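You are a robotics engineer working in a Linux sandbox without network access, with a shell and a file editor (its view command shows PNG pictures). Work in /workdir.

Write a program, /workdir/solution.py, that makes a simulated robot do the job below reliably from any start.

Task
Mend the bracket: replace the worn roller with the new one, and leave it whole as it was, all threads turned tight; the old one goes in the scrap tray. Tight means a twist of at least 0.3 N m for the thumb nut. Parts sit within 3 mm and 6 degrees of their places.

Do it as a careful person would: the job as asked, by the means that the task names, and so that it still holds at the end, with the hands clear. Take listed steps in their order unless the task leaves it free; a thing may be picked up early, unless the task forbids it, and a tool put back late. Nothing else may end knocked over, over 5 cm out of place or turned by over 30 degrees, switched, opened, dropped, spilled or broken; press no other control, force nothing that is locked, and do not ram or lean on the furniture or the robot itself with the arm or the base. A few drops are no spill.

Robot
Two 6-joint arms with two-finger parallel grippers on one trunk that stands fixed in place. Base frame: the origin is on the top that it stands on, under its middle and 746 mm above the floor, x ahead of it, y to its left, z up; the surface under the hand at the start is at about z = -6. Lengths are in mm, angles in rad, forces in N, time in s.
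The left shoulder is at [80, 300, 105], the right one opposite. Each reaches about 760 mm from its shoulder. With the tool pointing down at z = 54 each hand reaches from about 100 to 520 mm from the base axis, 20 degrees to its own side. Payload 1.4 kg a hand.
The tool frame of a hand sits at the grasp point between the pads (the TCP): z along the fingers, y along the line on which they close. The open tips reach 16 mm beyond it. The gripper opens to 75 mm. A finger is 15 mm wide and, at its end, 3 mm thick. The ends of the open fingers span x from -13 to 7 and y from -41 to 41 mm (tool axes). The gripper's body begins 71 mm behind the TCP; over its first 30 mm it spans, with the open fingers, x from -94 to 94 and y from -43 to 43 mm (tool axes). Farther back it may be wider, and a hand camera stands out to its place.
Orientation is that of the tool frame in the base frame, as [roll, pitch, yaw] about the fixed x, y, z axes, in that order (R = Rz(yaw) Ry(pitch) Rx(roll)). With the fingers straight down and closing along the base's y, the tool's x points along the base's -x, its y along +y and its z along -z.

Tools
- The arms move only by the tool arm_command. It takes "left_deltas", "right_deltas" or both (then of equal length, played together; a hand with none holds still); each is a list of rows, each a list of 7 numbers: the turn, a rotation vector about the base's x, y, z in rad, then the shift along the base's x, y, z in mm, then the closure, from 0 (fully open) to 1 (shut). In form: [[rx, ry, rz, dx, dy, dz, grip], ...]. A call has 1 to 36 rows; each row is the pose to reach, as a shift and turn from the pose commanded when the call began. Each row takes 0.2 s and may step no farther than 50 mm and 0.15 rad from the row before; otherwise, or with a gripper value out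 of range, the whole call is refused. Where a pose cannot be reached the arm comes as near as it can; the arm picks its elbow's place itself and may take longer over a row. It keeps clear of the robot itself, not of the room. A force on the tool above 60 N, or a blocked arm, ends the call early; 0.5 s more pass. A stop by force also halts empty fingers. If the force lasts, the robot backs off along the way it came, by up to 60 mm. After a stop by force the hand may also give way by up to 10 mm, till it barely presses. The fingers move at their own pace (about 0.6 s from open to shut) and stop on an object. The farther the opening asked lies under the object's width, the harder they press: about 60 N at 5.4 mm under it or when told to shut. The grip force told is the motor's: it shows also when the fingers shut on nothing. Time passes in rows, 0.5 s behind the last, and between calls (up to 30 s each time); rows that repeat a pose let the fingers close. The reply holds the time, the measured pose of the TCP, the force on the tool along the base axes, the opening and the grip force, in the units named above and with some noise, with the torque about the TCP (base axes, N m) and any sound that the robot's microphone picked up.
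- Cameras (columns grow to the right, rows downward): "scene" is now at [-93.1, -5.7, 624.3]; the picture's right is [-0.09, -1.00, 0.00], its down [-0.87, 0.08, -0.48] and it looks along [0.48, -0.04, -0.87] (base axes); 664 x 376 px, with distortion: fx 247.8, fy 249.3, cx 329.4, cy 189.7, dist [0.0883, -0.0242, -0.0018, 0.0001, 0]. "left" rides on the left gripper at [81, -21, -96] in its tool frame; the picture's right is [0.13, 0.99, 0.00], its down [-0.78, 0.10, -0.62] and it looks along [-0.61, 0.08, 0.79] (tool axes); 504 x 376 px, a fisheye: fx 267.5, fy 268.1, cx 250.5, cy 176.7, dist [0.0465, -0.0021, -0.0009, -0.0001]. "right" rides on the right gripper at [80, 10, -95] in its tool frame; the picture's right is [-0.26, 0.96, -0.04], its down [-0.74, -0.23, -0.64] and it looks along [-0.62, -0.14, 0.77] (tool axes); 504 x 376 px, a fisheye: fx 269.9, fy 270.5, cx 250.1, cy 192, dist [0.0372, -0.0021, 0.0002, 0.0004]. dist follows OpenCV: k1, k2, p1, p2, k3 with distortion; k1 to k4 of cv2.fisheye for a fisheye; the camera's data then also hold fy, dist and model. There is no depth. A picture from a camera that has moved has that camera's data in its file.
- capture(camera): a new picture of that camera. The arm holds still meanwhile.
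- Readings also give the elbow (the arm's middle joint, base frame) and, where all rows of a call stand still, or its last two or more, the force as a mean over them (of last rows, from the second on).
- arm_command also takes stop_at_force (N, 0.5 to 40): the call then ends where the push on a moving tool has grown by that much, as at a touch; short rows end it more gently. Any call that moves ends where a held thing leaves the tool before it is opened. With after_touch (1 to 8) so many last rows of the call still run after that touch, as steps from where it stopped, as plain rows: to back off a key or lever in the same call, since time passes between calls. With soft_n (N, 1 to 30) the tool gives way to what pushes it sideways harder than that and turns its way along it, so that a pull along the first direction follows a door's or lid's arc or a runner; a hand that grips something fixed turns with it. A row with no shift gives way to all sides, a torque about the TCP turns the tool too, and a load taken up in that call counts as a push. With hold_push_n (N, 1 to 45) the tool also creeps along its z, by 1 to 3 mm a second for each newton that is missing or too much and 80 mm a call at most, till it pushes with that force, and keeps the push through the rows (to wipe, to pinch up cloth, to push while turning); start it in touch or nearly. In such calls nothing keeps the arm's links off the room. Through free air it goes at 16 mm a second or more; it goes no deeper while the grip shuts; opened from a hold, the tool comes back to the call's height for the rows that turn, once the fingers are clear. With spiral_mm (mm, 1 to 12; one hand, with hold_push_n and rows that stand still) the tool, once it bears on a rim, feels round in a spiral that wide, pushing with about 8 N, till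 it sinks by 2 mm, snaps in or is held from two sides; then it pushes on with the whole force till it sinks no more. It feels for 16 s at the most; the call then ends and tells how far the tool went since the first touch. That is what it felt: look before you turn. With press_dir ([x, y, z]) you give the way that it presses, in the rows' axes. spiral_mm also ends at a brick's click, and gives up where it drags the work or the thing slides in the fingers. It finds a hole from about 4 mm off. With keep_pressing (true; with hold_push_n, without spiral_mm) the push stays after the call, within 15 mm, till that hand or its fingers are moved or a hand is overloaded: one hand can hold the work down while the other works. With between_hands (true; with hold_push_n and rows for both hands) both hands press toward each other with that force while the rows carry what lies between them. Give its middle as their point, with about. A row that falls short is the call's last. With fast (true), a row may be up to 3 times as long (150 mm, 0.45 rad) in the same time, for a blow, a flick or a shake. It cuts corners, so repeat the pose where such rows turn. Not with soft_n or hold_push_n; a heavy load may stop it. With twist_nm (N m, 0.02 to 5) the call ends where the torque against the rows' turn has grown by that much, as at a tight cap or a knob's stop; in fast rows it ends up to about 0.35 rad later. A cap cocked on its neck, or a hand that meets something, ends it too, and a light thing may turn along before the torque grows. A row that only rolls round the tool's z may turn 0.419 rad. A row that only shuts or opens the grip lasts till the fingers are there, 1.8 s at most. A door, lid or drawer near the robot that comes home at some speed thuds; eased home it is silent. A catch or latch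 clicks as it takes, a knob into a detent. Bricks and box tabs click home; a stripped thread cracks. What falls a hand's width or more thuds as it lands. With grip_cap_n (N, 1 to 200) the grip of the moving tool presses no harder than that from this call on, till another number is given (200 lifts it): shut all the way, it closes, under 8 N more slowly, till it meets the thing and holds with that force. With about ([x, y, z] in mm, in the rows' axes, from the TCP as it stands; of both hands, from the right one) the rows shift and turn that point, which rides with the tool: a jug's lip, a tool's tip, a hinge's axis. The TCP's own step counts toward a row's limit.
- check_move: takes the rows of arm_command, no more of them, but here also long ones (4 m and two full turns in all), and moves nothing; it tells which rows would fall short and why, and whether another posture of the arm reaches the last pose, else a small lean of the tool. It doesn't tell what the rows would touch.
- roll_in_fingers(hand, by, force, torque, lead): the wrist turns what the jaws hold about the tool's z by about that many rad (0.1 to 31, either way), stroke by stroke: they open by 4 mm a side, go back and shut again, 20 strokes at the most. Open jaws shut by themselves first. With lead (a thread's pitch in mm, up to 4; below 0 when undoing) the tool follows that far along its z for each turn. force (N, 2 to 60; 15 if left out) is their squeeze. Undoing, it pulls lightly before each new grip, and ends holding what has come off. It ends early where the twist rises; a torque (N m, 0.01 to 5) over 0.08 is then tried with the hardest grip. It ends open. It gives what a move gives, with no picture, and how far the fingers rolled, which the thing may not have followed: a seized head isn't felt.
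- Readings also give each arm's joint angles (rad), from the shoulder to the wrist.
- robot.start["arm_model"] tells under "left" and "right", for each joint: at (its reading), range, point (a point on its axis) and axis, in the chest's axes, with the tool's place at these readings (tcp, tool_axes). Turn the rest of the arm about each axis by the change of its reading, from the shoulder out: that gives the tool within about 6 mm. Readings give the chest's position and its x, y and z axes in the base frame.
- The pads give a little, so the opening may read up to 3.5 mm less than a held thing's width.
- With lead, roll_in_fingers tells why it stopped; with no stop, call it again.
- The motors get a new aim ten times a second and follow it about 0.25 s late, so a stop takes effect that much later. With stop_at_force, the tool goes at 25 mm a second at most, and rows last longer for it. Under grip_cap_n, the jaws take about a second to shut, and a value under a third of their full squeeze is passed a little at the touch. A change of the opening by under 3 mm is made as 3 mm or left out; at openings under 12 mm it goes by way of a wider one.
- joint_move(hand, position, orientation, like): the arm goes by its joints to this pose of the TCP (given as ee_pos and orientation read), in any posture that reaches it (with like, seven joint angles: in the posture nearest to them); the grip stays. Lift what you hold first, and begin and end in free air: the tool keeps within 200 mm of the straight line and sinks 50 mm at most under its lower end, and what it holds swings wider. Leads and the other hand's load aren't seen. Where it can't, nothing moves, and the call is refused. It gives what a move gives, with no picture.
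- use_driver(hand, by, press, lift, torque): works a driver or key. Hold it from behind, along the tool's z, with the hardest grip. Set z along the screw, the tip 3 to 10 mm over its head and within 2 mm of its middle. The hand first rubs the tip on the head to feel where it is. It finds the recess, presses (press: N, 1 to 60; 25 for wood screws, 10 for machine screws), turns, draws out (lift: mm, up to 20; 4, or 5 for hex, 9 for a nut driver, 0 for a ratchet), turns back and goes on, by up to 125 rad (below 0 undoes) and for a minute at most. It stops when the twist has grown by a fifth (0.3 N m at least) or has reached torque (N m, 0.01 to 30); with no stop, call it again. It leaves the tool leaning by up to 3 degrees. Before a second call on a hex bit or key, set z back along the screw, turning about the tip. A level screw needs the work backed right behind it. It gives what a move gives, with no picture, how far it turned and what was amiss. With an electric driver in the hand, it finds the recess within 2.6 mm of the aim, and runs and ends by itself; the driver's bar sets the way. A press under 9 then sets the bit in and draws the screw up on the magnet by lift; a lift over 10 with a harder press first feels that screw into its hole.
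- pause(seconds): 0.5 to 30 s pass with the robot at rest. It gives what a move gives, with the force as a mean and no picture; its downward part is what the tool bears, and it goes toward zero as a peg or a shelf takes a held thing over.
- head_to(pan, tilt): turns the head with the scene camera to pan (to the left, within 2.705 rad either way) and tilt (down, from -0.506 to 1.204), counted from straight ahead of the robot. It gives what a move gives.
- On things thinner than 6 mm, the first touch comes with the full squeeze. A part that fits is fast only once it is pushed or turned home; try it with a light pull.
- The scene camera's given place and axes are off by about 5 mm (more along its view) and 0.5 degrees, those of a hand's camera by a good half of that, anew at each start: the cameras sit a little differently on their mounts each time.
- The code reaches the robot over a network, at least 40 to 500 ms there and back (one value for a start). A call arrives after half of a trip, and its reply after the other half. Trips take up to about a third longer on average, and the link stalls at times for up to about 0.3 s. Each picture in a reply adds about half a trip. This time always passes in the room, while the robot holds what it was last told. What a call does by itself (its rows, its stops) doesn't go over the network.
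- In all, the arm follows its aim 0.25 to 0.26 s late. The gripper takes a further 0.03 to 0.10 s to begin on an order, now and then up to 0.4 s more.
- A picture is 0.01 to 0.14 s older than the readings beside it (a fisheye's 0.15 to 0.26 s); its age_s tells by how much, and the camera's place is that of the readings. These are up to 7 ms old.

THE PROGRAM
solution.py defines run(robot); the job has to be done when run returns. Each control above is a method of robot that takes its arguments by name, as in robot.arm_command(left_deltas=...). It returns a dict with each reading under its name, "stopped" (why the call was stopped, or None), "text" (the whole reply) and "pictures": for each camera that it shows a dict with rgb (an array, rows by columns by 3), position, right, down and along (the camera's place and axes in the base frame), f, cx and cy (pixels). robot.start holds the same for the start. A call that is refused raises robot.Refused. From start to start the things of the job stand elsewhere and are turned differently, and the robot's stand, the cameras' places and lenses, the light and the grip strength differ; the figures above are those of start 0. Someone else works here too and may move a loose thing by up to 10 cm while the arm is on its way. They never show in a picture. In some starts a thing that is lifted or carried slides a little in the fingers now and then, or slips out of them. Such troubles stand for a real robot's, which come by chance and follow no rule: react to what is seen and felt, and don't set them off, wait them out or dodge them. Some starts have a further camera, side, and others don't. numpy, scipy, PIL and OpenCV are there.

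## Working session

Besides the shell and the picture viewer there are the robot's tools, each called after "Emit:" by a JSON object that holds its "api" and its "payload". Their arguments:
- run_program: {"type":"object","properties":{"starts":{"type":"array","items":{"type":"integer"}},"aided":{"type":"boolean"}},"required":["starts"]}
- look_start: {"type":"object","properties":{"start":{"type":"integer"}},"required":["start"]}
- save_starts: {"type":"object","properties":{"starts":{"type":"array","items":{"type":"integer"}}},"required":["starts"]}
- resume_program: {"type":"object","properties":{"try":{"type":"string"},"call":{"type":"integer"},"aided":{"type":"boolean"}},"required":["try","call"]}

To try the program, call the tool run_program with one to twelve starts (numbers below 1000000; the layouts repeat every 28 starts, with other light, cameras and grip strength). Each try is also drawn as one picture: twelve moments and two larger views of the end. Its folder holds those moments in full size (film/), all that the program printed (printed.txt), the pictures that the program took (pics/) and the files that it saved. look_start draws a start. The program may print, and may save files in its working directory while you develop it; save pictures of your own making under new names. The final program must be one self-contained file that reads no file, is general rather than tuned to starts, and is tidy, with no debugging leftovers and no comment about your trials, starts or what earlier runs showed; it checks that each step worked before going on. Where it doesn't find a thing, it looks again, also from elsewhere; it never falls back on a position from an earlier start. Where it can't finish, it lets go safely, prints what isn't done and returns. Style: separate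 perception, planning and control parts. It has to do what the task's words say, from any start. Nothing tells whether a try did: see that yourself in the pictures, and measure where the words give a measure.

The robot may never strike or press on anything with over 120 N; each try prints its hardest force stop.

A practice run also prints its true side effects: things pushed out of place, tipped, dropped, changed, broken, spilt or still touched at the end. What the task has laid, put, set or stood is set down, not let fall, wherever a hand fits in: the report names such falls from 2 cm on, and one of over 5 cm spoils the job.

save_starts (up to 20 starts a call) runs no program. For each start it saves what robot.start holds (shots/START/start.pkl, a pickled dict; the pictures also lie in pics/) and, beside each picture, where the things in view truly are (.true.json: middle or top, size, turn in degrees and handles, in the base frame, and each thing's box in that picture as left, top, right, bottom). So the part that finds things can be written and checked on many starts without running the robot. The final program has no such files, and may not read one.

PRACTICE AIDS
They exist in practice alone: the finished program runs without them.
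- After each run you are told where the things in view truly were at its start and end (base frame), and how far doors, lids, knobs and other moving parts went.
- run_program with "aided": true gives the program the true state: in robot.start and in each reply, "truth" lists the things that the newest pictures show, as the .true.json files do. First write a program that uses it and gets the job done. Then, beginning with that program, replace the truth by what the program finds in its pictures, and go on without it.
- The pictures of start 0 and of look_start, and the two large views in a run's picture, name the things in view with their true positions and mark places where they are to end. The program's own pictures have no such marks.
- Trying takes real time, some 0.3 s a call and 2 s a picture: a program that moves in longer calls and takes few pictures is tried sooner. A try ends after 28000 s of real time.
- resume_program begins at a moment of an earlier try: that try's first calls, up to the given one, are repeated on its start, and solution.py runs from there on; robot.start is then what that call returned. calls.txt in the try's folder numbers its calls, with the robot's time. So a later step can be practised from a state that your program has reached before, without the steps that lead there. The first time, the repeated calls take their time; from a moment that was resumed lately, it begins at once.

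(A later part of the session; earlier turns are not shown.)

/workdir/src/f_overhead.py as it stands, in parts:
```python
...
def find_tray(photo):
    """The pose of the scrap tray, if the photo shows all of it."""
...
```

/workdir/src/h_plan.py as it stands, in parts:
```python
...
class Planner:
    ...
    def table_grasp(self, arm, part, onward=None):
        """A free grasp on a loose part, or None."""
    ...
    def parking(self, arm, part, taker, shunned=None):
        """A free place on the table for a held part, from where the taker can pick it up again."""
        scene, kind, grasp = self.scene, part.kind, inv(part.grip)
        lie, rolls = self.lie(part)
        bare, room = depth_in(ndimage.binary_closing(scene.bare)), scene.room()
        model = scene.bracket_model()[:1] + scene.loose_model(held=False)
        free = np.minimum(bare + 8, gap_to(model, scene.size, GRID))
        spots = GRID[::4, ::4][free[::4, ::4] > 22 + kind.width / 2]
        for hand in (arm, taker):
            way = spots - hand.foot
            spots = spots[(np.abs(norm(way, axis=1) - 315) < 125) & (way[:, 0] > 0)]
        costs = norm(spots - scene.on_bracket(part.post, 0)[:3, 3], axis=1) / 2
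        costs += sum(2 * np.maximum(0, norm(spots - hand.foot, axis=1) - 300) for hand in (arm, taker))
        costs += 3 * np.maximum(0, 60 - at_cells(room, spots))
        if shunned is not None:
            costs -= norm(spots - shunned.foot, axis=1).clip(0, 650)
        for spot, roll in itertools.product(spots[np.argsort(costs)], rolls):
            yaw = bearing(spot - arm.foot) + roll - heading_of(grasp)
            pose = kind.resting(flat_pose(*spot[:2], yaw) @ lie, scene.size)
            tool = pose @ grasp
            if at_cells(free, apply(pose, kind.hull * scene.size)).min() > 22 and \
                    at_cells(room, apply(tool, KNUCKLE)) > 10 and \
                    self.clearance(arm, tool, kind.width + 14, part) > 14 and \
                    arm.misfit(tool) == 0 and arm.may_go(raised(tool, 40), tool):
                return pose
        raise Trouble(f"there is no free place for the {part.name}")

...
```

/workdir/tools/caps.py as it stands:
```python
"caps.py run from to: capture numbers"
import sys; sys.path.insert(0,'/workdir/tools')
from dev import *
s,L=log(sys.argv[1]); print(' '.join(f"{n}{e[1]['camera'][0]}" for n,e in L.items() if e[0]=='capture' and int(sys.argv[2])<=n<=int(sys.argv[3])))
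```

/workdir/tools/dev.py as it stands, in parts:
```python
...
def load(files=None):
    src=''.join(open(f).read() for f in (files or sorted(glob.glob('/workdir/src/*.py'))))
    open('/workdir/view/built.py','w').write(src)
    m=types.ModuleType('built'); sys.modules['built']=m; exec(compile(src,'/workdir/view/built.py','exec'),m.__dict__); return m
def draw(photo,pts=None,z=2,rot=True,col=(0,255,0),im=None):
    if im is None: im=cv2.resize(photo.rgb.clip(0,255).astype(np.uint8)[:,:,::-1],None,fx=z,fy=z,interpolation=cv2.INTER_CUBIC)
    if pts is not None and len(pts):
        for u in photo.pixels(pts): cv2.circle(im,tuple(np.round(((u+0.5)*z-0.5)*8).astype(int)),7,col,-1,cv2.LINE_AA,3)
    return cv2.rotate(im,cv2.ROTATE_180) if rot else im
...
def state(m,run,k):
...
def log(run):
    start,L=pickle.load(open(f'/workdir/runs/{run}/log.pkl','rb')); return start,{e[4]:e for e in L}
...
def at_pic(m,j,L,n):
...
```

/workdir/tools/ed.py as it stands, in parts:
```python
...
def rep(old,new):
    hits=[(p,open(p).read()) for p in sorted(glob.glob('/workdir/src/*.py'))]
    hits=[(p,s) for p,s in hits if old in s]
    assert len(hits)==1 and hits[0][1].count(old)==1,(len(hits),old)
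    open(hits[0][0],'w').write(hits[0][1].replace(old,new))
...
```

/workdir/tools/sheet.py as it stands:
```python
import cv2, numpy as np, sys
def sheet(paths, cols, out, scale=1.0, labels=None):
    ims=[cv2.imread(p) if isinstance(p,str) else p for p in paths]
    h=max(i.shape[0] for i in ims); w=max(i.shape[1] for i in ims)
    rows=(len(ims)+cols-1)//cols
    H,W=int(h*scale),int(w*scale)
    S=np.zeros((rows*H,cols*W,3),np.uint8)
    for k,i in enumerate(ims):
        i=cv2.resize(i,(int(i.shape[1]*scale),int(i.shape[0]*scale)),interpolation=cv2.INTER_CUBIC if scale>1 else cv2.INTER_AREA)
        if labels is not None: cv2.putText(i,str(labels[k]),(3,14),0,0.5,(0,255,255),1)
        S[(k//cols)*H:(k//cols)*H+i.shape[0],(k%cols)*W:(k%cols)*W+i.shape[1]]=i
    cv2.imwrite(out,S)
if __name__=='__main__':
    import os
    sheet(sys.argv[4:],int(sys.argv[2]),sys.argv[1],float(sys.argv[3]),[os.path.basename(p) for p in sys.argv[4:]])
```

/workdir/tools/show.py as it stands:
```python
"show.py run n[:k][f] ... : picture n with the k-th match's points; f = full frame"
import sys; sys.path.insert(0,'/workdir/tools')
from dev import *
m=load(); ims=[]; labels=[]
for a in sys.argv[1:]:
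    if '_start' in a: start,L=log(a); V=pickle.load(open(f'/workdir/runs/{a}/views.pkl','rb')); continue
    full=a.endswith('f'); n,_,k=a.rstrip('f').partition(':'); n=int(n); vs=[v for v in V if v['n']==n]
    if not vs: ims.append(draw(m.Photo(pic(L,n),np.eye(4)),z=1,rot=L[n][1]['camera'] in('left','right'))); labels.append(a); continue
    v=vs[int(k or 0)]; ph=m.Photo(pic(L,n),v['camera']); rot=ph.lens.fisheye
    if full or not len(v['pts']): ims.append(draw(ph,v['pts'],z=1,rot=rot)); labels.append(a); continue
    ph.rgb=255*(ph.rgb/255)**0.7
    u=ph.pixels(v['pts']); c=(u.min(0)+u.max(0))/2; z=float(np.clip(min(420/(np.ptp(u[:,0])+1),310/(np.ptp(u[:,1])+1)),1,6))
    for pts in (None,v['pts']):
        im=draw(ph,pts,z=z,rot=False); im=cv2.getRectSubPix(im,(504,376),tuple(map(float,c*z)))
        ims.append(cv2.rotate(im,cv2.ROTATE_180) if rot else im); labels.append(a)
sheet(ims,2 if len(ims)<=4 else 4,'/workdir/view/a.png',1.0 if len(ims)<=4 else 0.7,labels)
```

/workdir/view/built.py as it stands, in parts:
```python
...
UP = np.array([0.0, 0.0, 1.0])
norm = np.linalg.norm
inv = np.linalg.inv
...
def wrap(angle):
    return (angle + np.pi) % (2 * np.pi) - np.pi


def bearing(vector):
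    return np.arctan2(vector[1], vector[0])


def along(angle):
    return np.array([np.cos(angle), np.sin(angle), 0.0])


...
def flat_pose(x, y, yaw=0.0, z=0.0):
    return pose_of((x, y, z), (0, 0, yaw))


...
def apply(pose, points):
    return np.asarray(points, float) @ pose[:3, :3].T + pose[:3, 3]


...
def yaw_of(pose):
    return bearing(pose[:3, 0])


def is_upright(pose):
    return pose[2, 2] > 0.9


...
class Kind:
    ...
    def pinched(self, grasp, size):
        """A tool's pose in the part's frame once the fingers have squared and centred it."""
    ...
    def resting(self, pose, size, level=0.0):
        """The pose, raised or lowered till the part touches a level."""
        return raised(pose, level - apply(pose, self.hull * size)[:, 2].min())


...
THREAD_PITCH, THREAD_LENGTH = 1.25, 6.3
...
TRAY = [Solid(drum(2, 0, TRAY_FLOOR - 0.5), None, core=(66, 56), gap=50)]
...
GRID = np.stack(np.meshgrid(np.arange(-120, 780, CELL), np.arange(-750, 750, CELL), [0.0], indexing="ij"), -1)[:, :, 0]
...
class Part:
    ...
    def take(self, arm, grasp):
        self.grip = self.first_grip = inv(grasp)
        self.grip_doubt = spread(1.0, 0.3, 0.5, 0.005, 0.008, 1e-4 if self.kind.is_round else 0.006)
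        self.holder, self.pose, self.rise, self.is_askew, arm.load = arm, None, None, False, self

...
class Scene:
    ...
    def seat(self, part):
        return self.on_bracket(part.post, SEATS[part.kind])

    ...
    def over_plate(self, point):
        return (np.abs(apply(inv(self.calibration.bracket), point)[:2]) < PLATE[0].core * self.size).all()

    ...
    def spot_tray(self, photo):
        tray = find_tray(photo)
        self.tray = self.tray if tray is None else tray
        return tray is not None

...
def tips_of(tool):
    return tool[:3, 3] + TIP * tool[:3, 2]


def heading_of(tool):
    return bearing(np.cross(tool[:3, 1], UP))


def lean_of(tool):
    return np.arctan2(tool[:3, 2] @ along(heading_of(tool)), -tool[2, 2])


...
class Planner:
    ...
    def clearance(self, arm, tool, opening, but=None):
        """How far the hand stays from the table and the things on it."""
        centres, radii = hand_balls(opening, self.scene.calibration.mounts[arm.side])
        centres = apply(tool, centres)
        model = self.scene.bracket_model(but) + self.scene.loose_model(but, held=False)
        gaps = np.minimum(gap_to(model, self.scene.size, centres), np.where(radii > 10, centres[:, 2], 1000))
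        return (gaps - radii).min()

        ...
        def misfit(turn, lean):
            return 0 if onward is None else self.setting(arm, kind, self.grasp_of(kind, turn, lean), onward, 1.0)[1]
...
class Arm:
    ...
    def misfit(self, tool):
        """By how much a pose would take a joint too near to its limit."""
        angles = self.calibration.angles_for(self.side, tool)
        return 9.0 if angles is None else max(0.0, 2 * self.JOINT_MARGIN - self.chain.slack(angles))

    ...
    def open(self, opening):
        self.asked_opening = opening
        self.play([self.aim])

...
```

```bash
cd /workdir && cat > /tmp/p.py <<'EOF'
import sys; sys.path.insert(0,'tools')
from dev import *
import itertools, collections
m=load()
for run,k in (('028_start218',12),('028_start215',12),('028_start221',18)):
    j=state(m,run,k); sc=j.scene; pl=j.planner
    arm=[a for a in j.arms if a.load][0]; part=arm.load; kind=part.kind
    grasp=m.inv(part.grip); print(run,arm.side,j.worker.side,part.name,'lean',m.lean_of(grasp),'tips',m.tips_of(grasp),'heading',m.heading_of(grasp))
    lie,rolls=pl.lie(part)
    print(' rolls',np.round(rolls,2))
    spot=arm.foot+np.array([300,0,0.]); spot[2]=0
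    for r in (200,260,320,400):
      spot=arm.foot+m.along(-0.3*np.sign(-arm.foot[1]))*r
      out=[]
      for roll in sorted(rolls):
        yaw=m.bearing(spot-arm.foot)+roll-m.heading_of(grasp)
        pose=kind.resting(m.flat_pose(*spot[:2],yaw)@lie,sc.size); tool=pose@grasp
        out.append((round(roll,2),round(pl.clearance(arm,tool,kind.width+14,part),1),round(arm.misfit(tool),2)))
      print('  ',r,'lean',round(m.lean_of(tool),2),'head',round(m.wrap(m.heading_of(tool)-m.bearing(spot-arm.foot)),2),m.tips_of(tool)[2].round(1),[tuple(map(float,o)) for o in out[::2]])
EOF
python /tmp/p.py
```

```text
028_start218 right right retaining ring lean -2.4255646891938727 tips [-4.72 -0.    2.16] heading -1.8745762620822363e-16
 rolls [ 1.5  -1.5   1.25 -1.25  1.   -1.    0.75 -0.75  0.5  -0.5   0.25 -0.25  0.  ]
   200 lean -0.75 head 1.5 10.3 [(-1.5, -3.7, 0.0), (-1.0, -9.3, 0.0), (-0.5, -3.5, 0.0), (0.0, -2.6, 0.05), (0.5, -6.3, 0.0), (1.0, -4.5, 0.0), (1.5, -7.6, 0.0)]
   260 lean -0.75 head 1.5 10.3 [(-1.5, -9.1, 0.0), (-1.0, -3.5, 0.0), (-0.5, -3.5, 0.16), (0.0, -3.5, 0.24), (0.5, -3.5, 0.17), (1.0, -6.2, 0.0), (1.5, -7.6, 0.0)]
   320 lean -0.75 head 1.5 10.3 [(-1.5, -3.5, 0.0), (-1.0, -2.0, 0.12), (-0.5, -2.6, 0.43), (0.0, -3.5, 0.6), (0.5, -1.1, 0.44), (1.0, -3.5, 0.14), (1.5, -3.1, 0.0)]
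   400 lean -0.75 head 1.5 10.3 [(-1.5, 10.2, 0.0), (-1.0, 11.7, 9.0), (-0.5, 11.7, 9.0), (0.0, 9.0, 9.0), (0.5, 2.7, 9.0), (1.0, -0.6, 9.0), (1.5, -3.5, 0.0)]
028_start215 right right retaining ring lean -2.437645839773304 tips [-2.41  0.    3.22] heading -1.5997750034964464e-16
 rolls [ 1.5  -1.5   1.25 -1.25  1.   -1.    0.75 -0.75  0.5  -0.5   0.25 -0.25  0.  ]
   200 lean -0.75 head 1.5 11.8 [(-1.5, 1.0, 0.0), (-1.0, -3.3, 0.0), (-0.5, 1.0, 0.03), (0.0, 1.0, 0.09), (0.5, -5.8, 0.05), (1.0, -3.8, 0.0), (1.5, -9.0, 0.0)]
   260 lean -0.75 head 1.5 11.8 [(-1.5, 0.7, 0.0), (-1.0, -1.6, 0.0), (-0.5, -1.6, 0.2), (0.0, 0.5, 0.28), (0.5, -5.4, 0.21), (1.0, 1.1, 0.02), (1.5, -6.6, 0.0)]
   320 lean -0.75 head 1.5 11.8 [(-1.5, -0.9, 0.0), (-1.0, -1.5, 0.15), (-0.5, -1.6, 0.46), (0.0, -1.6, 0.64), (0.5, 6.2, 0.49), (1.0, 5.8, 0.18), (1.5, -6.1, 0.0)]
   400 lean -0.75 head 1.5 11.8 [(-1.5, -1.6, 0.0), (-1.0, 3.2, 9.0), (-0.5, 6.2, 9.0), (0.0, 13.0, 9.0), (0.5, 13.2, 9.0), (1.0, 13.2, 9.0), (1.5, 13.2, 0.0)]
028_start221 right right thumb nut lean -2.4412000049692697 tips [-2.13  0.   13.54] heading 9.398253360454398e-17
 rolls [ 1.5  -1.5   1.25 -1.25  1.   -1.    0.75 -0.75  0.5  -0.5   0.25 -0.25  0.  ]
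   200 lean -0.75 head 1.5 12.2 [(-1.5, -5.0, 0.0), (-1.0, -3.5, 0.0), (-0.5, -2.6, 0.0), (0.0, -3.5, 0.0), (0.5, -11.7, 0.0), (1.0, -21.0, 0.0), (1.5, -18.1, 0.0)]
   260 lean -0.75 head 1.5 12.2 [(-1.5, 11.8, 0.0), (-1.0, 13.7, 0.0), (-0.5, 10.0, 0.05), (0.0, 7.7, 0.11), (0.5, -0.2, 0.05), (1.0, -2.6, 0.0), (1.5, -13.3, 0.0)]
   320 lean -0.75 head 1.5 12.2 [(-1.5, 13.7, 0.0), (-1.0, 13.7, 0.01), (-0.5, 13.7, 0.27), (0.0, 13.7, 0.37), (0.5, 13.7, 0.27), (1.0, 13.7, 0.01), (1.5, -1.2, 0.0)]
   400 lean -0.75 head 1.5 12.2 [(-1.5, 13.7, 0.0), (-1.0, 13.7, 0.42), (-0.5, 13.7, 9.0), (0.0, 13.7, 9.0), (0.5, 13.7, 9.0), (1.0, 13.7, 0.42), (1.5, 13.7, 0.0)]
```

```bash
cd /workdir && cat tools/ed.py && python - <<'EOF'
import sys; sys.path.insert(0,'tools')
from ed import rep
rep('src/h_plan.py',"for spot, roll in itertools.product(spots[np.argsort(costs)], rolls):","for margin, spot, roll in itertools.product((14, 9, 4), spots[np.argsort(costs)], rolls):")
rep('src/h_plan.py',"kind.width + 14, part) > 14 and","kind.width + 14, part) > margin and")
EOF
cat > /tmp/p.py <<'EOF'
import sys,time; sys.path.insert(0,'tools')
from dev import *
m=load()
for run,k in (('028_start218',12),('028_start215',12),('028_start221',18)):
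    j=state(m,run,k); sc=j.scene; pl=j.planner
    arm=[a for a in j.arms if a.load][0]; part=arm.load; kind=part.kind
    for it in range(4):
        t=time.time(); pose=pl.parking(arm,part,arm); tool=pose@m.inv(part.grip)
        print(run,pose[:3,3],pose[:3,2],'lean',round(m.lean_of(tool),2),'clear',round(pl.clearance(arm,tool,kind.width+14,part),1),round(time.time()-t,1))
        part.holder=None; arm.load=None; part.pose=pose
        if m.is_upright(pose): break
        g=pl.table_grasp(arm,part)
        if g is None: print('no grasp'); break
        part.take(arm,kind.pinched(g,sc.size)); print('   regrasp lean',m.lean_of(m.inv(part.grip)))
EOF
python /tmp/p.py
```

```text
import glob
def rep(old,new):
    hits=[(p,open(p).read()) for p in sorted(glob.glob('/workdir/src/*.py'))]
    hits=[(p,s) for p,s in hits if old in s]
    assert len(hits)==1 and hits[0][1].count(old)==1,(len(hits),old)
    open(hits[0][0],'w').write(hits[0][1].replace(old,new))
def between(a,b,new):
    "replaces from a up to (not including) b"
    hits=[(p,open(p).read()) for p in sorted(glob.glob('/workdir/src/*.py'))]
    hits=[(p,s) for p,s in hits if a in s]
    assert len(hits)==1 and hits[0][1].count(a)==1,(len(hits),a)
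    p,s=hits[0]; i=s.index(a); k=s.index(b,i+1) if b else len(s)
    open(p,'w').write(s[:i]+new+s[k:])Traceback (most recent call last):
  File "<stdin>", line 3, in <module>
TypeError: rep() takes 2 positional arguments but 3 were given
Traceback (most recent call last):
  File "/tmp/p.py", line 8, in <module>
    t=time.time(); pose=pl.parking(arm,part,arm); tool=pose@m.inv(part.grip)
                        ~~~~~~~~~~^^^^^^^^^^^^^^
  File "/workdir/view/built.py", line 1442, in parking
    raise Trouble(f"there is no free place for the {part.name}")
built.Trouble: there is no free place for the retaining ring
```

```bash
cd /workdir && python - <<'EOF'
import sys; sys.path.insert(0,'tools')
from ed import rep
rep("for spot, roll in itertools.product(spots[np.argsort(costs)], rolls):","for margin, spot, roll in itertools.product((14, 9, 4), spots[np.argsort(costs)], rolls):")
rep("kind.width + 14, part) > 14 and","kind.width + 14, part) > margin and")
EOF
python /tmp/p.py
```

```text
028_start218 [ 180.   -114.     15.23] [ 0.62 -0.77 -0.11] lean -0.75 clear 9.9 6.5
   regrasp lean -0.979064689193872
028_start218 [ 192.   -138.      4.67] [ 0.24 -0.22  0.95] lean -0.65 clear 16.4 0.4
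028_start215 [204.   -78.    14.53] [ 0.79 -0.6  -0.12] lean -0.75 clear 13.2 9.5
   regrasp lean -1.1411458397733036
028_start215 [204.   -78.    13.72] [ 0.8 -0.6  0. ] lean 0.43 clear 20.1 0.3
   regrasp lean -1.0207963267948965
028_start215 [204.   -78.     4.97] [ 0.29 -0.22  0.93] lean -0.65 clear 16.6 0.3
028_start221 [ 288. -402.   16.] [ 0.34  0.93 -0.12] lean -0.75 clear 13.7 13.6
   regrasp lean -0.9957000049692691
028_start221 [ 288.   -402.      2.97] [0.12 0.32 0.94] lean -0.65 clear 19.6 0.3
```

```bash
cd /workdir && echo "Scene.shaded=np.zeros(GRID.shape[:2],bool)" >> tools/rec.py && for r in 219 217 223 222 212; do echo "--- $r"; grep -v '^ ' runs/028_start$r/trace.txt | cut -c1-100 | grep -B1 -v '^== step' | grep -v '^--' | uniq -c | head -24; done; cat tools/tr.sh tools/why.sh
```

```text
--- 219
      1 == step 1 take off the thumb nut call 180 t 325.1 size 0.9667 bracket [ 410.76   65.73 -110.73]
      1 DROP 1 thumb nut [  36. -123.  140.]
      1 While trying to take off the thumb nut: the thumb nut slipped out of the fingers
      1 == step 8 scrap the worn roller call 520 t 859.7 size 0.9679 bracket [ 409.81   65.91 -110.7 ]
      1 DROP 8 worn roller [-146.  -11.  143.]
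      1 While trying to scrap the worn roller: the worn roller slipped out of the fingers
      1 == step 9 fit the new roller call 597 t 1077.0 size 0.9676 bracket [ 410.08   65.28 -110.71]
      1 While trying to fit the new roller: the new roller isn't where it was seen
      7 While trying to fit the new roller: the new roller caught on its post
      1 Not done: fit the new roller; fit the retaining ring; fit the spacer; fit the axle brace; fit the id
--- 217
      1 == step 6 take off the spacer call 325 t 557.9 size 0.9424 bracket [ 375.09 -150.5  -119.78]
      1 DROP 6 spacer [ 30. -63. 136.]
      1 While trying to take off the spacer: the spacer slipped out of the fingers
      1 == step 10 fit the retaining ring call 568 t 819.9 size 0.9428 bracket [ 375.74 -151.44 -120.32]
      1 DROP 10 retaining ring [ 78. -96. 133.]
      1 While trying to fit the retaining ring: the retaining ring slipped out of the fingers
      1 == step 14 fit the bush call 717 t 1008.3 size 0.9433 bracket [ 375.24 -152.55 -120.33]
      1 DROP 14 bush [176.  66. 132.]
      1 While trying to fit the bush: the bush slipped out of the fingers
      1 == step 15 fit the bush call 763 t 1059.5 size 0.9432 bracket [ 375.78 -152.6  -120.41]
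      1 DROP 15 bush [-41. -25. 133.]
      1 While trying to fit the bush: the bush slipped out of the fingers
      7 While trying to fit the bush: the bush can't be found
      1 Not done: fit the bush; fit the thumb nut; fit the thumb nut; take the hands clear
--- 223
      1 == step 0 take off the thumb nut call 23 t 39.4 size 0.9603 bracket [402.42 -74.38 -58.38]
      1 DROP 0 thumb nut [  73. -194.  165.]
      1 While trying to take off the thumb nut: the thumb nut slipped out of the fingers
      4 While trying to take off the thumb nut: the thumb nut is out of reach
      1 While trying to take off the thumb nut: the thumb nut can't be found
      2 While trying to take off the thumb nut: the thumb nut is out of reach
      1 Not done: take off the thumb nut; take off the thumb nut; take off the bush; take off the bush; take
--- 222
      1 == step 6 take off the spacer call 343 t 621.0 size 0.9849 bracket [ 372.12 -213.03  -72.27]
      1 DROP 6 spacer [-50. -25. 134.]
      1 While trying to take off the spacer: the spacer slipped out of the fingers
      1 == step 8 scrap the worn roller call 431 t 753.3 size 0.9863 bracket [ 371.79 -211.75  -72.1 ]
      1 DROP 8 worn roller [-83. -43. 142.]
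      1 While trying to scrap the worn roller: the worn roller slipped out of the fingers
      1 == step 16 fit the thumb nut call 739 t 1183.5 size 0.9848 bracket [ 373.76 -211.37  -72.12]
      1 DROP 16 thumb nut [  84. -122.  160.]
      1 While trying to fit the thumb nut: the thumb nut slipped out of the fingers
      1 == step 17 fit the thumb nut call 904 t 1494.9 size 0.9861 bracket [ 373.92 -211.25  -72.14]
      1 DROP 17 thumb nut [  64. -134.  170.]
      1 While trying to fit the thumb nut: the thumb nut slipped out of the fingers
      1 == step 18 take the hands clear call 1073 t 1824.5 size 0.9867 bracket [ 373.84 -209.97  -72.2 ]
      1 The roller is replaced and both thumb nuts are tight.
--- 212
      1 == step 3 take off the bush call 293 t 632.4 size 0.9316 bracket [ 333.38 -123.91 -162.61]
      1 DROP 3 bush [101. 101. 133.]
      1 While trying to take off the bush: the bush slipped out of the fingers
      1 == step 7 take off the retaining ring call 400 t 806.2 size 0.9315 bracket [ 333.15 -123.84 -162.64]
      1 DROP 7 retaining ring [-41.  10. 132.]
      1 While trying to take off the retaining ring: the retaining ring slipped out of the fingers
      1 == step 14 fit the bush call 709 t 1294.6 size 0.9320 bracket [ 334.29 -122.75 -161.85]
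      1 DROP 14 bush [ 87.  53. 133.]
      1 While trying to fit the bush: the bush slipped out of the fingers
      1 == step 16 fit the thumb nut call 786 t 1408.8 size 0.9314 bracket [ 333.8  -124.55 -161.71]
      1 DROP 16 thumb nut [109. 178. 148.]
      1 While trying to fit the thumb nut: the thumb nut slipped out of the fingers
      1 While trying to fit the thumb nut: a thumb nut doesn't get tight
      1 == step 17 fit the thumb nut call 1016 t 1900.0 size 0.9322 bracket [ 333.33 -120.63 -162.37]
      1 While trying to fit the thumb nut: a thumb nut doesn't get tight
      1 == step 18 take the hands clear call 1219 t 2341.2 size 0.9317 bracket [ 334.32 -120.91 -161.86]
      1 The roller is replaced and both thumb nuts are tight.
#!/bin/bash
# tr.sh run from to : compact trace between call numbers
awk -v a=${2:-0} -v b=${3:-99999} '{n=($1=="#")?$2:$1; if (n+0>0) cur=n+0; if ((cur>=a&&cur<=b)) print}' /workdir/runs/$1/trace.txt | sed -E 's/ +/ /g; s/\[ /[/g; s/ \]/]/g; s/ play//; s/<(attempt|remove|install)//g; s/_m<//; s/look_at_bracket<look_at_bracket/bracket/; s/ err \[[^]]*\]/'"${ERR:+&}"'/' | cut -c1-${W:-190}
#!/bin/bash
# why.sh run pattern [calls before] [nth] : the trace before a trouble, without the fits
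l=$(grep -n "$2" /workdir/runs/$1/trace.txt | grep -v '   #' | sed -n "${4:-1}p" | cut -d: -f1)
n=$(head -$l /workdir/runs/$1/trace.txt | awk '$1+0>0{n=$1} END{print n}')
/workdir/tools/tr.sh $1 $((n-${3:-8})) $n | grep -v 'fit<fits'
```

```bash
cd /workdir && tools/tr.sh 028_start212 1016 1219 | grep -E 'turn_nut<screw_on|turn_nut<tighten|While|stopped|twist' | cut -c1-150 | awk 'NR<=400' | sed -E 's/\[turn_nut<//; s/ F \[[^]]*\]//; s/r tips \[[^]]*\]//' | head -80
```

```text
 1055 screw_on]  Tz -0.03 g 19.9 o 26.2 part [-96.2 1.5 103.3]
 1063 screw_on]  Tz 0.04 g 17.9 o 26.2 part [-94.9 -1.2 101.3]
 1070 screw_on]  Tz -0.06 g 16.9 o 26.4 part [-95. -0.4 100.3]
 1076 screw_on]  Tz -0.01 g 17.2 o 26.4 part [-95.2 0.4 99.7]
 1082 screw_on]  Tz 0.04 g 17.7 o 26.4 part [-95.1 0.1 99.5]
 1088 screw_on]  Tz 0.01 g 16.0 o 26.4 part [-95.3 0.4 98.3]
 1094 screw_on]  Tz -0.01 g 18.3 o 26.4 part [-95.3 1.5 98.3]
 1100 screw_on]  Tz 0.04 g 16.7 o 26.4 part [-94.8 -1.1 97.5]
 1107 screw_on]  Tz 0.03 g 16.5 o 26.4 part [-95.2 0.8 96.4]
 1115 screw_on]  Tz 0.01 g 17.7 o 26.4 part [-95.7 1.1 95.9]
 1123 screw_on]  Tz 0.0 g 17.4 o 26.4 part [-95.3 -0.6 95.3]
 1130 screw_on]  Tz 0.02 g 50.5 o 26.0 part [-95.4 0.6 95.4]
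 1137 screw_on]  Tz 0.03 g 49.9 o 26.2 part [-94.7 0.1 94.9]
 1144 screw_on]  Tz 0.0 g 49.9 o 26.2 part [-95.4 0.1 94.9]
 1151 screw_on]  Tz 0.06 g 50.4 o 26.2 part [-95.5 0.9 95.2]
While trying to fit the thumb nut: a thumb nut doesn't get tight
 # 1185 arm_command ['stopped in row 3 (right hand): the torque grew by the amount asked; the commanded pose is now the measured one']
 1185 screw_on]  Tz -0.05 g 19.3 o 26.2 part [-94.4 -0.8 96.2]
 1192 tighten<screw_on]  Tz 0.1 g 50.3 o 26.0 part [-94.8 0.4 96.1]
 1193 tighten<screw_on]  Tz 0.21 g 50.5 o 26.0 part [-94.9 0.7 96.2]
 1194 tighten<screw_on]  Tz 0.19 g 50.0 o 26.0 part [-94.9 1. 96.2]
 1195 tighten<screw_on]  Tz 0.22 g 50.0 o 26.0 part [-94.9 1.2 96.2]
 1196 tighten<screw_on]  Tz 0.2 g 50.0 o 26.0 part [-95.3 1.6 96.4]
 1197 tighten<screw_on]  Tz 0.32 g 49.5 o 26.0 part [-95.2 1.6 96.4]
 1198 tighten<screw_on]  Tz 0.38 g 50.6 o 26.0 part [-95. 0.8 96.2]
 1199 tighten<screw_on]  Tz 0.33 g 50.1 o 26.0 part [-94.8 1.3 96.3]
 1200 tighten<screw_on]  Tz 0.35 g 49.8 o 26.0 part [-94.9 1.2 96.3]
 1201 tighten<screw_on]  Tz 0.37 g 50.0 o 26.0 part [-94.9 1.5 96.3]
 1202 tighten<screw_on]  Tz 0.43 g 49.9 o 26.0 part [-95.1 1.4 96.4]
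 1203 tighten<screw_on]  Tz 0.41 g 49.9 o 26.0 part [-95. 1.6 96.4]
 1204 tighten<screw_on]  Tz 0.4 g 50.2 o 26.0 part [-95. 1.4 96.2]
 1205 tighten<screw_on]  Tz 0.43 g 49.4 o 26.0 part [-94.9 1.4 96.2]
 1206 tighten<screw_on]  Tz 0.47 g 49.8 o 26.0 part [-94.9 1.6 96.3]
 1207 tighten<screw_on]  Tz 0.49 g 50.2 o 26.0 part [-94.9 1.4 96.2]
 1208 tighten<screw_on]  Tz 0.53 g 49.7 o 26.0 part [-94.6 1.4 96.1]
 1209 tighten<screw_on]  Tz 0.49 g 50.1 o 26.0 part [-94.6 1.4 96.]
 1210 tighten<screw_on]  Tz 0.56 g 50.0 o 26.0 part [-94.8 1.4 96.2]
 1211 tighten<screw_on]  Tz 0.6 g 49.8 o 26.0 part [-94.7 1.3 96.2]
```

```bash
cd /workdir && for d in runs/027_start* runs/028_start*; do awk -v d=${d#runs/} '/^== step/{s=$3; if(s==0)sz=$0} /turn_nut<unscrew/{u[s]++} /\[turn_nut<screw_on/{w[s]++} /turn_nut<tighten/{t[s]++} END{match(sz,/size [0-9.]+/); print d, substr(sz,RSTART,RLENGTH), "un",u[0],u[1],"on",w[16],w[17],"tight",t[16],t[17]}' $d/trace.txt; done
```

```text
027_start200 size 0.9478 un 11 11 on 11 11 tight 16 14
027_start201 size 0.9678 un 12 19 on 19 12 tight 15 23
027_start202 size 0.9595 un 10 10 on 13 13 tight 15 17
027_start203 size 0.9566 un 13 14 on 14 14 tight 14 16
027_start204 size 0.9312 un 8 9 on 11 11 tight 19 21
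027_start205 size 0.9969 un 20 13 on 14 21 tight 13 14
027_start206 size 0.9270 un 12 14 on 15 15 tight 21 21
027_start207 size 0.9678 un 15 13 on 14 16 tight 15 16
027_start208 size 0.9598 un 10 11 on 13 13 tight 12 10
027_start209 size 0.9793 un 11 13 on 15 15 tight 15 16
027_start210 size 0.9272 un 11 10 on 14 12 tight 18 17
027_start211 size 0.9402 un 7 10 on 11 11 tight 18 17
028_start212 size 0.9306 un 14 12 on 16 16 tight 19 20
028_start213 size 0.9391 un 8 8 on 11 14 tight 16 18
028_start214 size 1.0027 un 13 12 on   tight  
028_start215 size 0.9434 un 11 11 on   tight  
028_start216 size 0.9306 un 33 11 on   tight  
028_start217 size 0.9401 un 13 8 on   tight  
028_start218 size 0.9855 un 13 13 on   tight  
028_start219 size 0.9689 un 18 16 on   tight  
028_start220 size 0.9740 un 8 8 on 12 12 tight 17 17
028_start221 size 0.9552 un 13 11 on   tight  
028_start222 size 0.9814 un 10 13 on 14 14 tight 15 16
028_start223 size 0.9603 un 13  on   tight  
```

```bash
cd /workdir && grep -v '^ ' runs/028_start216/trace.txt | head -6 | cut -c1-110; tools/tr.sh 028_start216 0 300 | grep -E 'turn_nut<unscrew|While|== step' | sed -E 's/\[turn_nut<unscrew\]//; s/ F \[[^]]*\]//; s/[rl] tips \[[^]]*\]//' | cut -c1-70 | head -38 | paste - - ; python - <<'EOF'
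import sys; sys.path.insert(0,'tools')
from dev import *
s,L=log('028_start216')
import re
ns=[int(l.split()[0]) for l in open('runs/028_start216/trace.txt') if 'turn_nut<unscrew' in l]
print([round(list(v for k,v in L[n][1].items() if 'deltas' in k)[0][-1][2],1) for n in ns])
EOF
```

```text
== step -1 find the things call 0 t 0 size 0.9600 bracket [0. 0. 0.]
== step 0 take off the thumb nut call 21 t 36.2 size 0.9306 bracket [ 407.64 -153.24 -108.92]
DROP 0 thumb nut [102. -67. 150.]
While trying to take off the thumb nut: the thumb nut slipped out of the fingers
== step 1 take off the thumb nut call 338 t 467.4 size 0.9375 bracket [ 407.38 -153.09 -108.91]
== step 2 take off the bush call 449 t 674.7 size 0.9391 bracket [ 404.68 -149.59 -108.26]
== step -1 find the things call 0 t 0 size 0.9600 bracket [0. 0. 0.]	== step 0 take off the thumb nut call 21 t 36.2 size 0.9306 bracket [4
 55   Tz -0.02 g 57.5 o 27.4 part [-94.9 -0.9 96.5]	 63   Tz 0.01 g 16.7 o 26.3 part [-95.5 -0.3 97.1]
 70   Tz -0.01 g 17.0 o 27.4 part [-96. -1.4 97.7]	 77   Tz -0.03 g 16.5 o 28.1 part [-95.5 -0.6 97.]
 84   Tz -0.01 g 16.4 o 27.8 part [-94.8 -0.2 97.6]	 92   Tz 0.02 g 16.5 o 26.6 part [-94.7 -1.1 97.9]
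 99   Tz -0.05 g 16.1 o 27.0 part [-96.3 -0.8 97.7]	 106   Tz -0.03 g 17.0 o 27.8 part [-94.9 -0.4 98.2]
 113   Tz -0.02 g 16.3 o 28.1 part [-96.1 -1. 99.3]	 120   Tz 0.04 g 16.3 o 27.4 part [-95.8 -1.2 98.5]
 127   Tz -0.01 g 16.6 o 26.3 part [-96.5 -0.7 99.4]	 134   Tz -0.05 g 16.1 o 27.4 part [-95.9 -0.7 100.1]
 141   Tz -0.01 g 16.8 o 28.1 part [-94.3 -0.2 99.9]	 148   Tz 0.0 g 16.7 o 27.8 part [-95.3 -0.3 100.2]
 155   Tz -0.01 g 17.2 o 26.3 part [-94.7 -0.6 100.7]	 162   Tz -0.08 g 16.1 o 27.4 part [-95.4 -0.9 100.3]
 169   Tz 0.0 g 16.6 o 27.8 part [-95.1 -0.8 101.6]	 176   Tz -0.05 g 17.1 o 28.1 part [-95. -0.2 101.2]
 183   Tz 0.02 g 17.3 o 27.0 part [-95. -0.5 101.5]	 190   Tz 0.01 g 16.0 o 26.3 part [-95.4 -0.4 101.6]
 197   Tz -0.06 g 16.8 o 27.8 part [-95.5 -0.5 102.9]	 204   Tz -0.05 g 17.0 o 28.1 part [-94.9 -0.5 102.2]
 211   Tz 0.01 g 16.7 o 27.8 part [-94.8 -0.3 103.]	 218   Tz -0.01 g 16.7 o 26.3 part [-95. -1. 103.1]
 225   Tz -0.02 g 16.4 o 27.4 part [-95.5 -0.6 104.2]	 232   Tz -0.01 g 16.7 o 27.8 part [-95. -0.7 103.3]
 240   Tz -0.01 g 16.9 o 27.8 part [-95. -0.4 103.5]	 247   Tz 0.03 g 16.7 o 27.0 part [-95.1 -0.5 103.4]
 254   Tz -0.07 g 16.3 o 26.6 part [-95.3 -0.6 103.4]	 261   Tz -0.01 g 16.4 o 27.8 part [-95.6 -0.7 104.]
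 268   Tz -0.06 g 16.6 o 28.1 part [-96.1 -0.8 103.3]	 275   Tz 0.02 g 15.8 o 27.4 part [-96.3 -2.1 103.]
 282   Tz -0.01 g 16.4 o 26.3 part [-94.5 -0.2 111.3]	While trying to take off the thumb nut: the thumb nut slipped out of t
[1.4, 1.4, 1.4, 1.4, 1.4, 1.4, 1.4, 1.4, 1.4, 1.4, 1.4, 1.4, 1.4, 1.4, 1.4, 1.4, 1.4, 1.4, 1.4, 1.4, 1.4, 1.4, 1.4, 1.4, 1.4, 1.4, 1.4, 1.4, 1.4, 1.4, 1.4, 1.4, 1.4, 1.1, 3.2, 3.2, 3.2, 3.2, 3.2, 3.2, 3.2, 3.2, 3.2, 3.2]
```

```bash
cd /workdir && python - <<'EOF'
import sys; sys.path.insert(0,'tools')
from ed import rep
rep("for stroke in range(int(25 / sweep)):","for stroke in range(int(MOST_TURNS * np.pi / sweep)):")
rep("for _ in range(int(25 / sweep)):","for _ in range(int(MOST_TURNS * np.pi / sweep)):")
rep("THREAD_PITCH, THREAD_LENGTH = 1.25, 6.3","THREAD_PITCH, THREAD_LENGTH, MOST_TURNS = 1.25, 6.3, 11")
EOF
tools/tr.sh 028_start219 520 597 | grep -v 'fit<fits' | grep -E 'spot|DROP|While|height_over|set_down|grip|gauge' | cut -c1-170 | head -50
```

```text
 520 spot retaining ring True [301.5 209.6 -1.8]
 526 [settle<grip<take_off] l tips [-95.9 0.6 39.] F [0.0, 0.0, 0.2] Tz -0.01 g 0.0 o 69.3
 527 [settle<grip<take_off] l tips [-94.2 -1.1 36.6] F [-0.5, -0.4, -0.3] Tz 0.0 g 0.1 o 69.3
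 528 [settle<grip<take_off] l tips [-94.4 0.6 36.1] F [0.2, 0.1, -0.1] Tz -0.02 g 0.1 o 69.3
 529 [shut<grip<take_off] l tips [-94.9 -0.7 37.1] F [-1.2, 0.9, -0.3] Tz 0.0 g 22.8 o 53.5
DROP 8 worn roller [-146. -11. 143.]
While trying to scrap the worn roller: the worn roller slipped out of the fingers
 544 spot worn roller False 
 547 spot worn roller False 
 550 spot worn roller False 
 551 spot worn roller False 
 554 spot worn roller False 
 557 spot worn roller False 
 560 spot worn roller False 
 564 spot worn roller False 
 565 spot worn roller False 
 569 spot worn roller False 
 572 spot worn roller False 
 575 spot worn roller False 
 578 spot worn roller False 
 581 spot worn roller False 
 585 spot worn roller False 
 588 spot worn roller False 
 591 spot worn roller False 
 594 spot worn roller False 
 597 spot worn roller True [432. 270. 4.]
```

```bash
cd /workdir && python tools/show.py 028_start219 544 547 551 597; tools/tr.sh 028_start219 538 546 | cut -c1-170 | head -30; ls runs/028_start219 | head -40 | tr '\n' ' '
```

```text
 538 [_dropping<lay_in_tray<scrap] l tips [-95.7 0.1 146.5] F [-3.6, 0.5, -3.0] Tz 0.03 g 22.7 o 53.5 part [-95.8 0.9 133.2]
DROP 8 worn roller [-146. -11. 143.]
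 541 [open<let_go<_command] l tips [-149.8 -11.2 145.4] F [1.3, -0.6, 0.4] Tz 0.0 g 0.1 o 67.5
While trying to scrap the worn roller: the worn roller slipped out of the fingers
 543 [travel<_dropping<look_from] l tips [-146.9 -30.8 140.6] F [0.7, 0.3, -0.3] Tz -0.01 g 0.0 o 74.9
 544 match [fit<fits] n=114 q=0.94 [-6.5 -24.4 1. -0. 0. -0.]
 544 match [fit<fits] n=142 q=0.16 [-7.5 21.7 -0.2 -0. 0. 0.]
 544 match [fit<fits] n=31 q=0.57 [-15.1 25. 1. -0. -0. -0.]
 544 match [fit<fits] n=119 q=0.94 [-16.2 -27.1 1.5 -0. 0. -0.]
 544 match [fit<fits] n=128 q=0.79 [-4.1 -22.1 4.7 1.8 -3.2 -0.]
 544 match [fit<fits] n=131 q=0.33 [-0.8 -7.6 -0.3 -9.4 0. 46.6]
 544 match [fit<fits] n=133 q=0.36 [-1.1 -10.8 1.7 -0.4 0. -32.5]
 544 match [fit<fits] n=121 q=0.30 [0.5 1.9 0.2 -2.9 -0. -0.6]
 544 match [fit<fits] n=133 q=0.34 [-0.2 10. -0.1 2.8 0. 45.4]
 544 match [fit<fits] n=119 q=0.31 [-2.1 2.4 -0.6 4.4 0. -8.5]
 544 match [fit<fits] n=130 q=0.33 [12. 3. 2.7 10.7 -0. -22.3]
 544 match [fit<fits] n=142 q=0.23 [-9.7 3.3 -3.7 -46.7 6.1 0.]
 544 match [fit<fits] n=142 q=0.33 [1.4 4.5 0.3 30.3 0. -13.1]
 544 match [fit<fits] n=62 q=0.16 [-2.8 -0.9 -0.5 0.4 0. 2.1]
 544 match [fit<fits] n=142 q=0.18 [-5.9 3.5 -0.1 -5.5 0. 70.3]
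 544 match [fit<fits] n=142 q=0.29 [6.6 0.7 0.2 -26.7 0. 27.1]
 544 match [fit<fits] n=142 q=0.31 [-4.6 -3.2 0.4 -29.9 0. -13.5]
 544 match [fit<fits] n=60 q=0.19 [3.2 1.3 -0.4 0. 0. 2.9]
 544 match [fit<fits] n=142 q=0.15 [-5.2 -8.8 -0.7 8.2 0. 36.5]
 544 match [fit<fits] n=142 q=0.34 [0.4 6.8 0.2 30.9 0. 28.2]
 544 match [fit<fits] n=108 q=0.58 [-6.4 13.6 15.4 -13.2 8.8 0.]
 544 match [fit<fits] n=64 q=0.35 [-9.1 4.1 1.7 0.2 -0. -35.1]
 544 match [fit<fits] n=142 q=0.21 [6.5 3.6 -0.2 22.3 -0. -43.7]
 544 match [fit<fits] n=142 q=0.20 [9. -3.6 1. -3.9 -0. 23.]
 544 match [fit<fits] n=131 q=0.21 [-0.1 -3.1 -0.3 -11.7 -0. -0.8]
calls.txt film film.png log.pkl pics printed.txt solution.py state-1.pkl state0.pkl state1.pkl state10.pkl state11.pkl state12.pkl state2.pkl state3.pkl state4.pkl state5.pkl state6.pkl state7.pkl state8.pkl state9.pkl trace.txt views.pkl 
```

View /workdir/view/a.png

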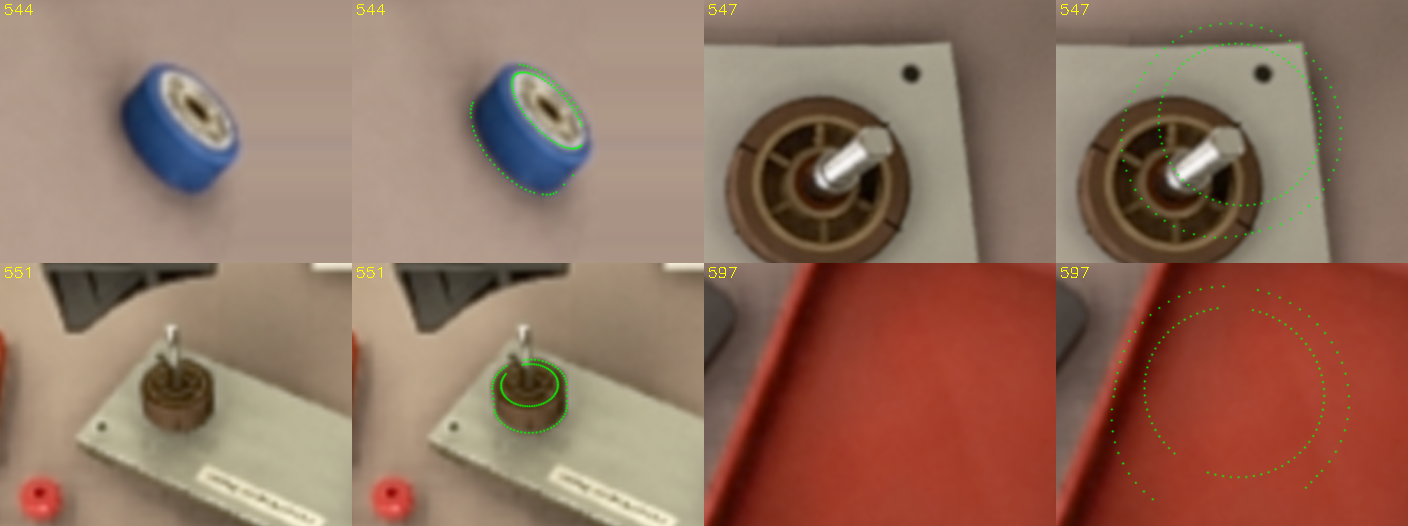

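```bash
cd /workdir && cat src/f_overhead.py | sed -n 60,96p; cat > /tmp/p.py <<'EOF'
import sys,time; sys.path.insert(0,'tools')
from dev import *
m=load(); run='028_start219'
j=state(m,run,9); sc=j.scene; s,L=log(run)
ph=at_pic(m,j,L,597); print(sc.tray[:3,3],m.yaw_of(sc.tray), m.find_tray(ph))
floor=(np.abs(m.apply(m.inv(sc.tray),m.GRID)[...,:2])<m.TRAY[0].core-8).all(-1)
cv2.imwrite('view/a.png',draw(ph,(m.GRID+20*m.UP)[floor][::7],z=1.5))
EOF
python /tmp/p.py
```

```text
        is_sampled = np.bincount(labels[sample], minlength=labels.max() + 1) > 0.06 * sample.sum()
        return (labels > 0) & is_sampled[labels], alike & (light < 0.1)

    def blobs(self, colour, width, count, where=True):
        """The patches, of about this width, that stand out most by a colour from what is round them."""
        seen, signal = self.seen & where, self.colours @ np.float32(colour)
        signal = np.where(self.seen, self.smooth(signal, 2), self.smooth(signal, 2 * width))
        around = cv2.medianBlur((128 + 24 * (signal - np.median(signal[self.seen]))).clip(0, 255).astype(np.uint8),
                                2 * int(2 * width / CELL) + 1)
        signal = ndimage.grey_closing(signal - np.median(signal[self.seen]), 5) - (around - 127.5) / 24
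        merit, found = self.smooth(np.maximum(signal, 0) * seen, width / 4) * seen, []
        while len(found) < count and merit.max() > 0.12:
            peak = np.unravel_index(merit.argmax(), merit.shape)
            distance = norm(GRID - GRID[peak], axis=-1)
            strong = (signal > 0.55 * merit[peak]) | (distance < width / 3)
            labels = ndimage.label(seen & strong & (distance < 260))[0]
            patch = labels == labels[peak]
            found.append(Blob(merit[peak], GRID[patch]))
            merit[ndimage.binary_dilation(patch, iterations=3) | (distance < width)] = 0
        return found


def bracket_guesses(photo):
    """Poses of the bracket that pairs of nut-like patches suggest."""
    nuts = [blob for blob in Overhead(photo, 106).blobs(NUT.colour, NUT.width, 8) if blob.length < 70]
    return [flat_pose(*(a.middle + b.middle)[:2] / 2, bearing(b.middle - a.middle))
            for a in nuts for b in nuts if abs(norm(b.middle - a.middle) - 1.92 * POST_X) < 25]


def find_tray(photo):
    """The pose of the scrap tray, if the photo shows all of it."""
    for blob in Overhead(photo, TRAY_HEIGHT / 2).blobs(RED, 80, 3):
        if 95 < blob.width < 160 and 115 < blob.length < 185 and blob.strength > 0.3:
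            return flat_pose(*blob.middle[:2], blob.yaw)
    return None


[446.49 311.89   0.  ] 1.7818896767159123 [[  0.99  -0.16   0.   428.23]
 [  0.16   0.99   0.   340.62]
 [  0.     0.     1.     0.  ]
 [  0.     0.     0.     1.  ]]
```

View /workdir/view/a.png

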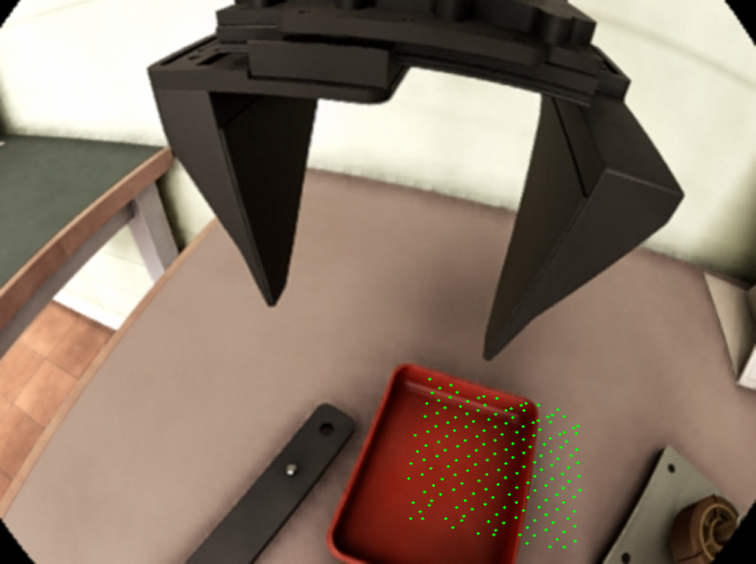

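```bash
cd /workdir && python - <<'EOF'
import sys; sys.path.insert(0,'tools')
from ed import rep
rep("""            return False
        points = GRID + 20 * UP
""","""            return False
        self.spot_tray(photo)
        points = GRID + 20 * UP
""")
rep("if self.scene.pose(part) is None and self.scene.over_plate(part.last_at):","if self.scene.pose(part) is None and norm((part.last_at - self.scene.seat(part)[:3, 3])[:2]) < 100:")
EOF
grep -n over_plate src/*.py; tools/tr.sh 028_start217 763 830 | grep -v 'fit<fits' | grep -E 'spot|DROP|While|height_over' | cut -c1-120 | head -12; python tools/caps.py 028_start217 776 800
```

```text
src/g_scene.py:83:    def over_plate(self, point):
src/h_plan.py:261:            over_plate = np.where(widths > 10, centres[:, 2] - point[2], 1000)
src/h_plan.py:262:            clearance = (np.minimum(gap_to(obstacles, scene.size, centres), over_plate) - widths).min()
src/n_job.py:321:        if part and self.height_of(part) < POST_TOP - 2 and self.scene.over_plate(tips_of(arm.tool)):
 763 match [match_on_post<height_over_seat] n=20 q=0.78 [0.7 0.4 -0.6 -0. 0. -0.]
 763 match [match_on_post<height_over_seat] n=37 q=0.86 [0.7 0.3 -8.4 -0.3 0.7 -0.]
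 763 match [match_on_post<height_over_seat] n=37 q=0.86 [0.8 0.2 -16.1 -0.3 0.7 -0.]
 766 spot bush True [286.9 -366.2 -0.]
 768 spot bush True [285.8 -366.3 -0.8]
DROP 15 bush [-41. -25. 133.]
While trying to fit the bush: the bush slipped out of the fingers
 778 match [match_on_post<height_over_seat] n=37 q=0.00 [0. 0. 0. 0. 0. 0.]
 778 match [match_on_post<height_over_seat] n=42 q=0.00 [0. 0. 0. 0. 0. 0.]
 778 match [match_on_post<height_over_seat] n=42 q=0.00 [0. 0. 0. 0. 0. 0.]
 781 spot bush True [340.4 -126.2 15.]
 784 spot bush True [340.7 -125.9 15.]
778r 781r 784r 786r 790r 793r 795r 799r
```

View /workdir/view/a.png

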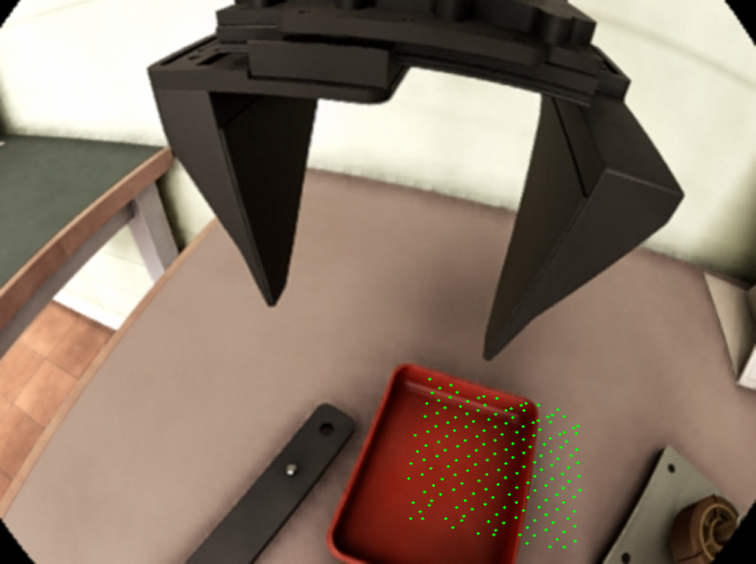

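```bash
cd /workdir && tools/tr.sh 028_start217 781 830 | grep -v 'fit<fits' | grep -E 'spot|refit|While|pick_up' | cut -c1-150 | head -24; python tools/show.py 028_start217 784:0f 786:0f 795:0f
```

```text
 781 spot bush True [340.4 -126.2 15.]
 783 [travel<_dropping<pick_up] r tips [-6.9 -45.7 95.3] F [0.3, -0.5, 0.3] Tz 0.04 g 0.1 o 74.8
 784 match [fit<refit] n=26 q=1.00 [0.3 -0.3 -0. -0. 0. 0.]
 784 spot bush True [340.7 -125.9 15.]
 785 [move<pick_up<fetch] r tips [-6.6 -46.6 33.8] F [-1.4, -0.3, 0.3] Tz -0.06 g 0.0 o 44.9
 786 match [fit<refit] n=0 q=0.00 [0. 0. 0. 0. 0. 0.]
 786 spot bush False 
 790 spot bush True [340.7 -126.8 15.1]
 792 [travel<_dropping<pick_up] r tips [-4.7 -45.4 93.7] F [0.4, 1.0, 0.0] Tz 0.01 g 0.0 o 74.8
 793 match [fit<refit] n=27 q=1.00 [0.8 0.7 -0. -0. -0. 0.]
 793 spot bush True [340.7 -125.8 15.1]
 794 [move<pick_up<fetch] r tips [-5.1 -45.1 33.5] F [2.1, 1.6, -0.3] Tz -0.02 g 0.0 o 38.9
 795 match [fit<refit] n=0 q=0.00 [0. 0. 0. 0. 0. 0.]
 795 spot bush False 
 799 spot bush False 
 802 spot bush False 
 805 spot bush False 
 806 spot bush False 
 808 spot bush False 
 810 spot bush False 
 812 spot bush False 
 814 spot bush False 
 815 spot bush False 
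 818 spot bush False 
```

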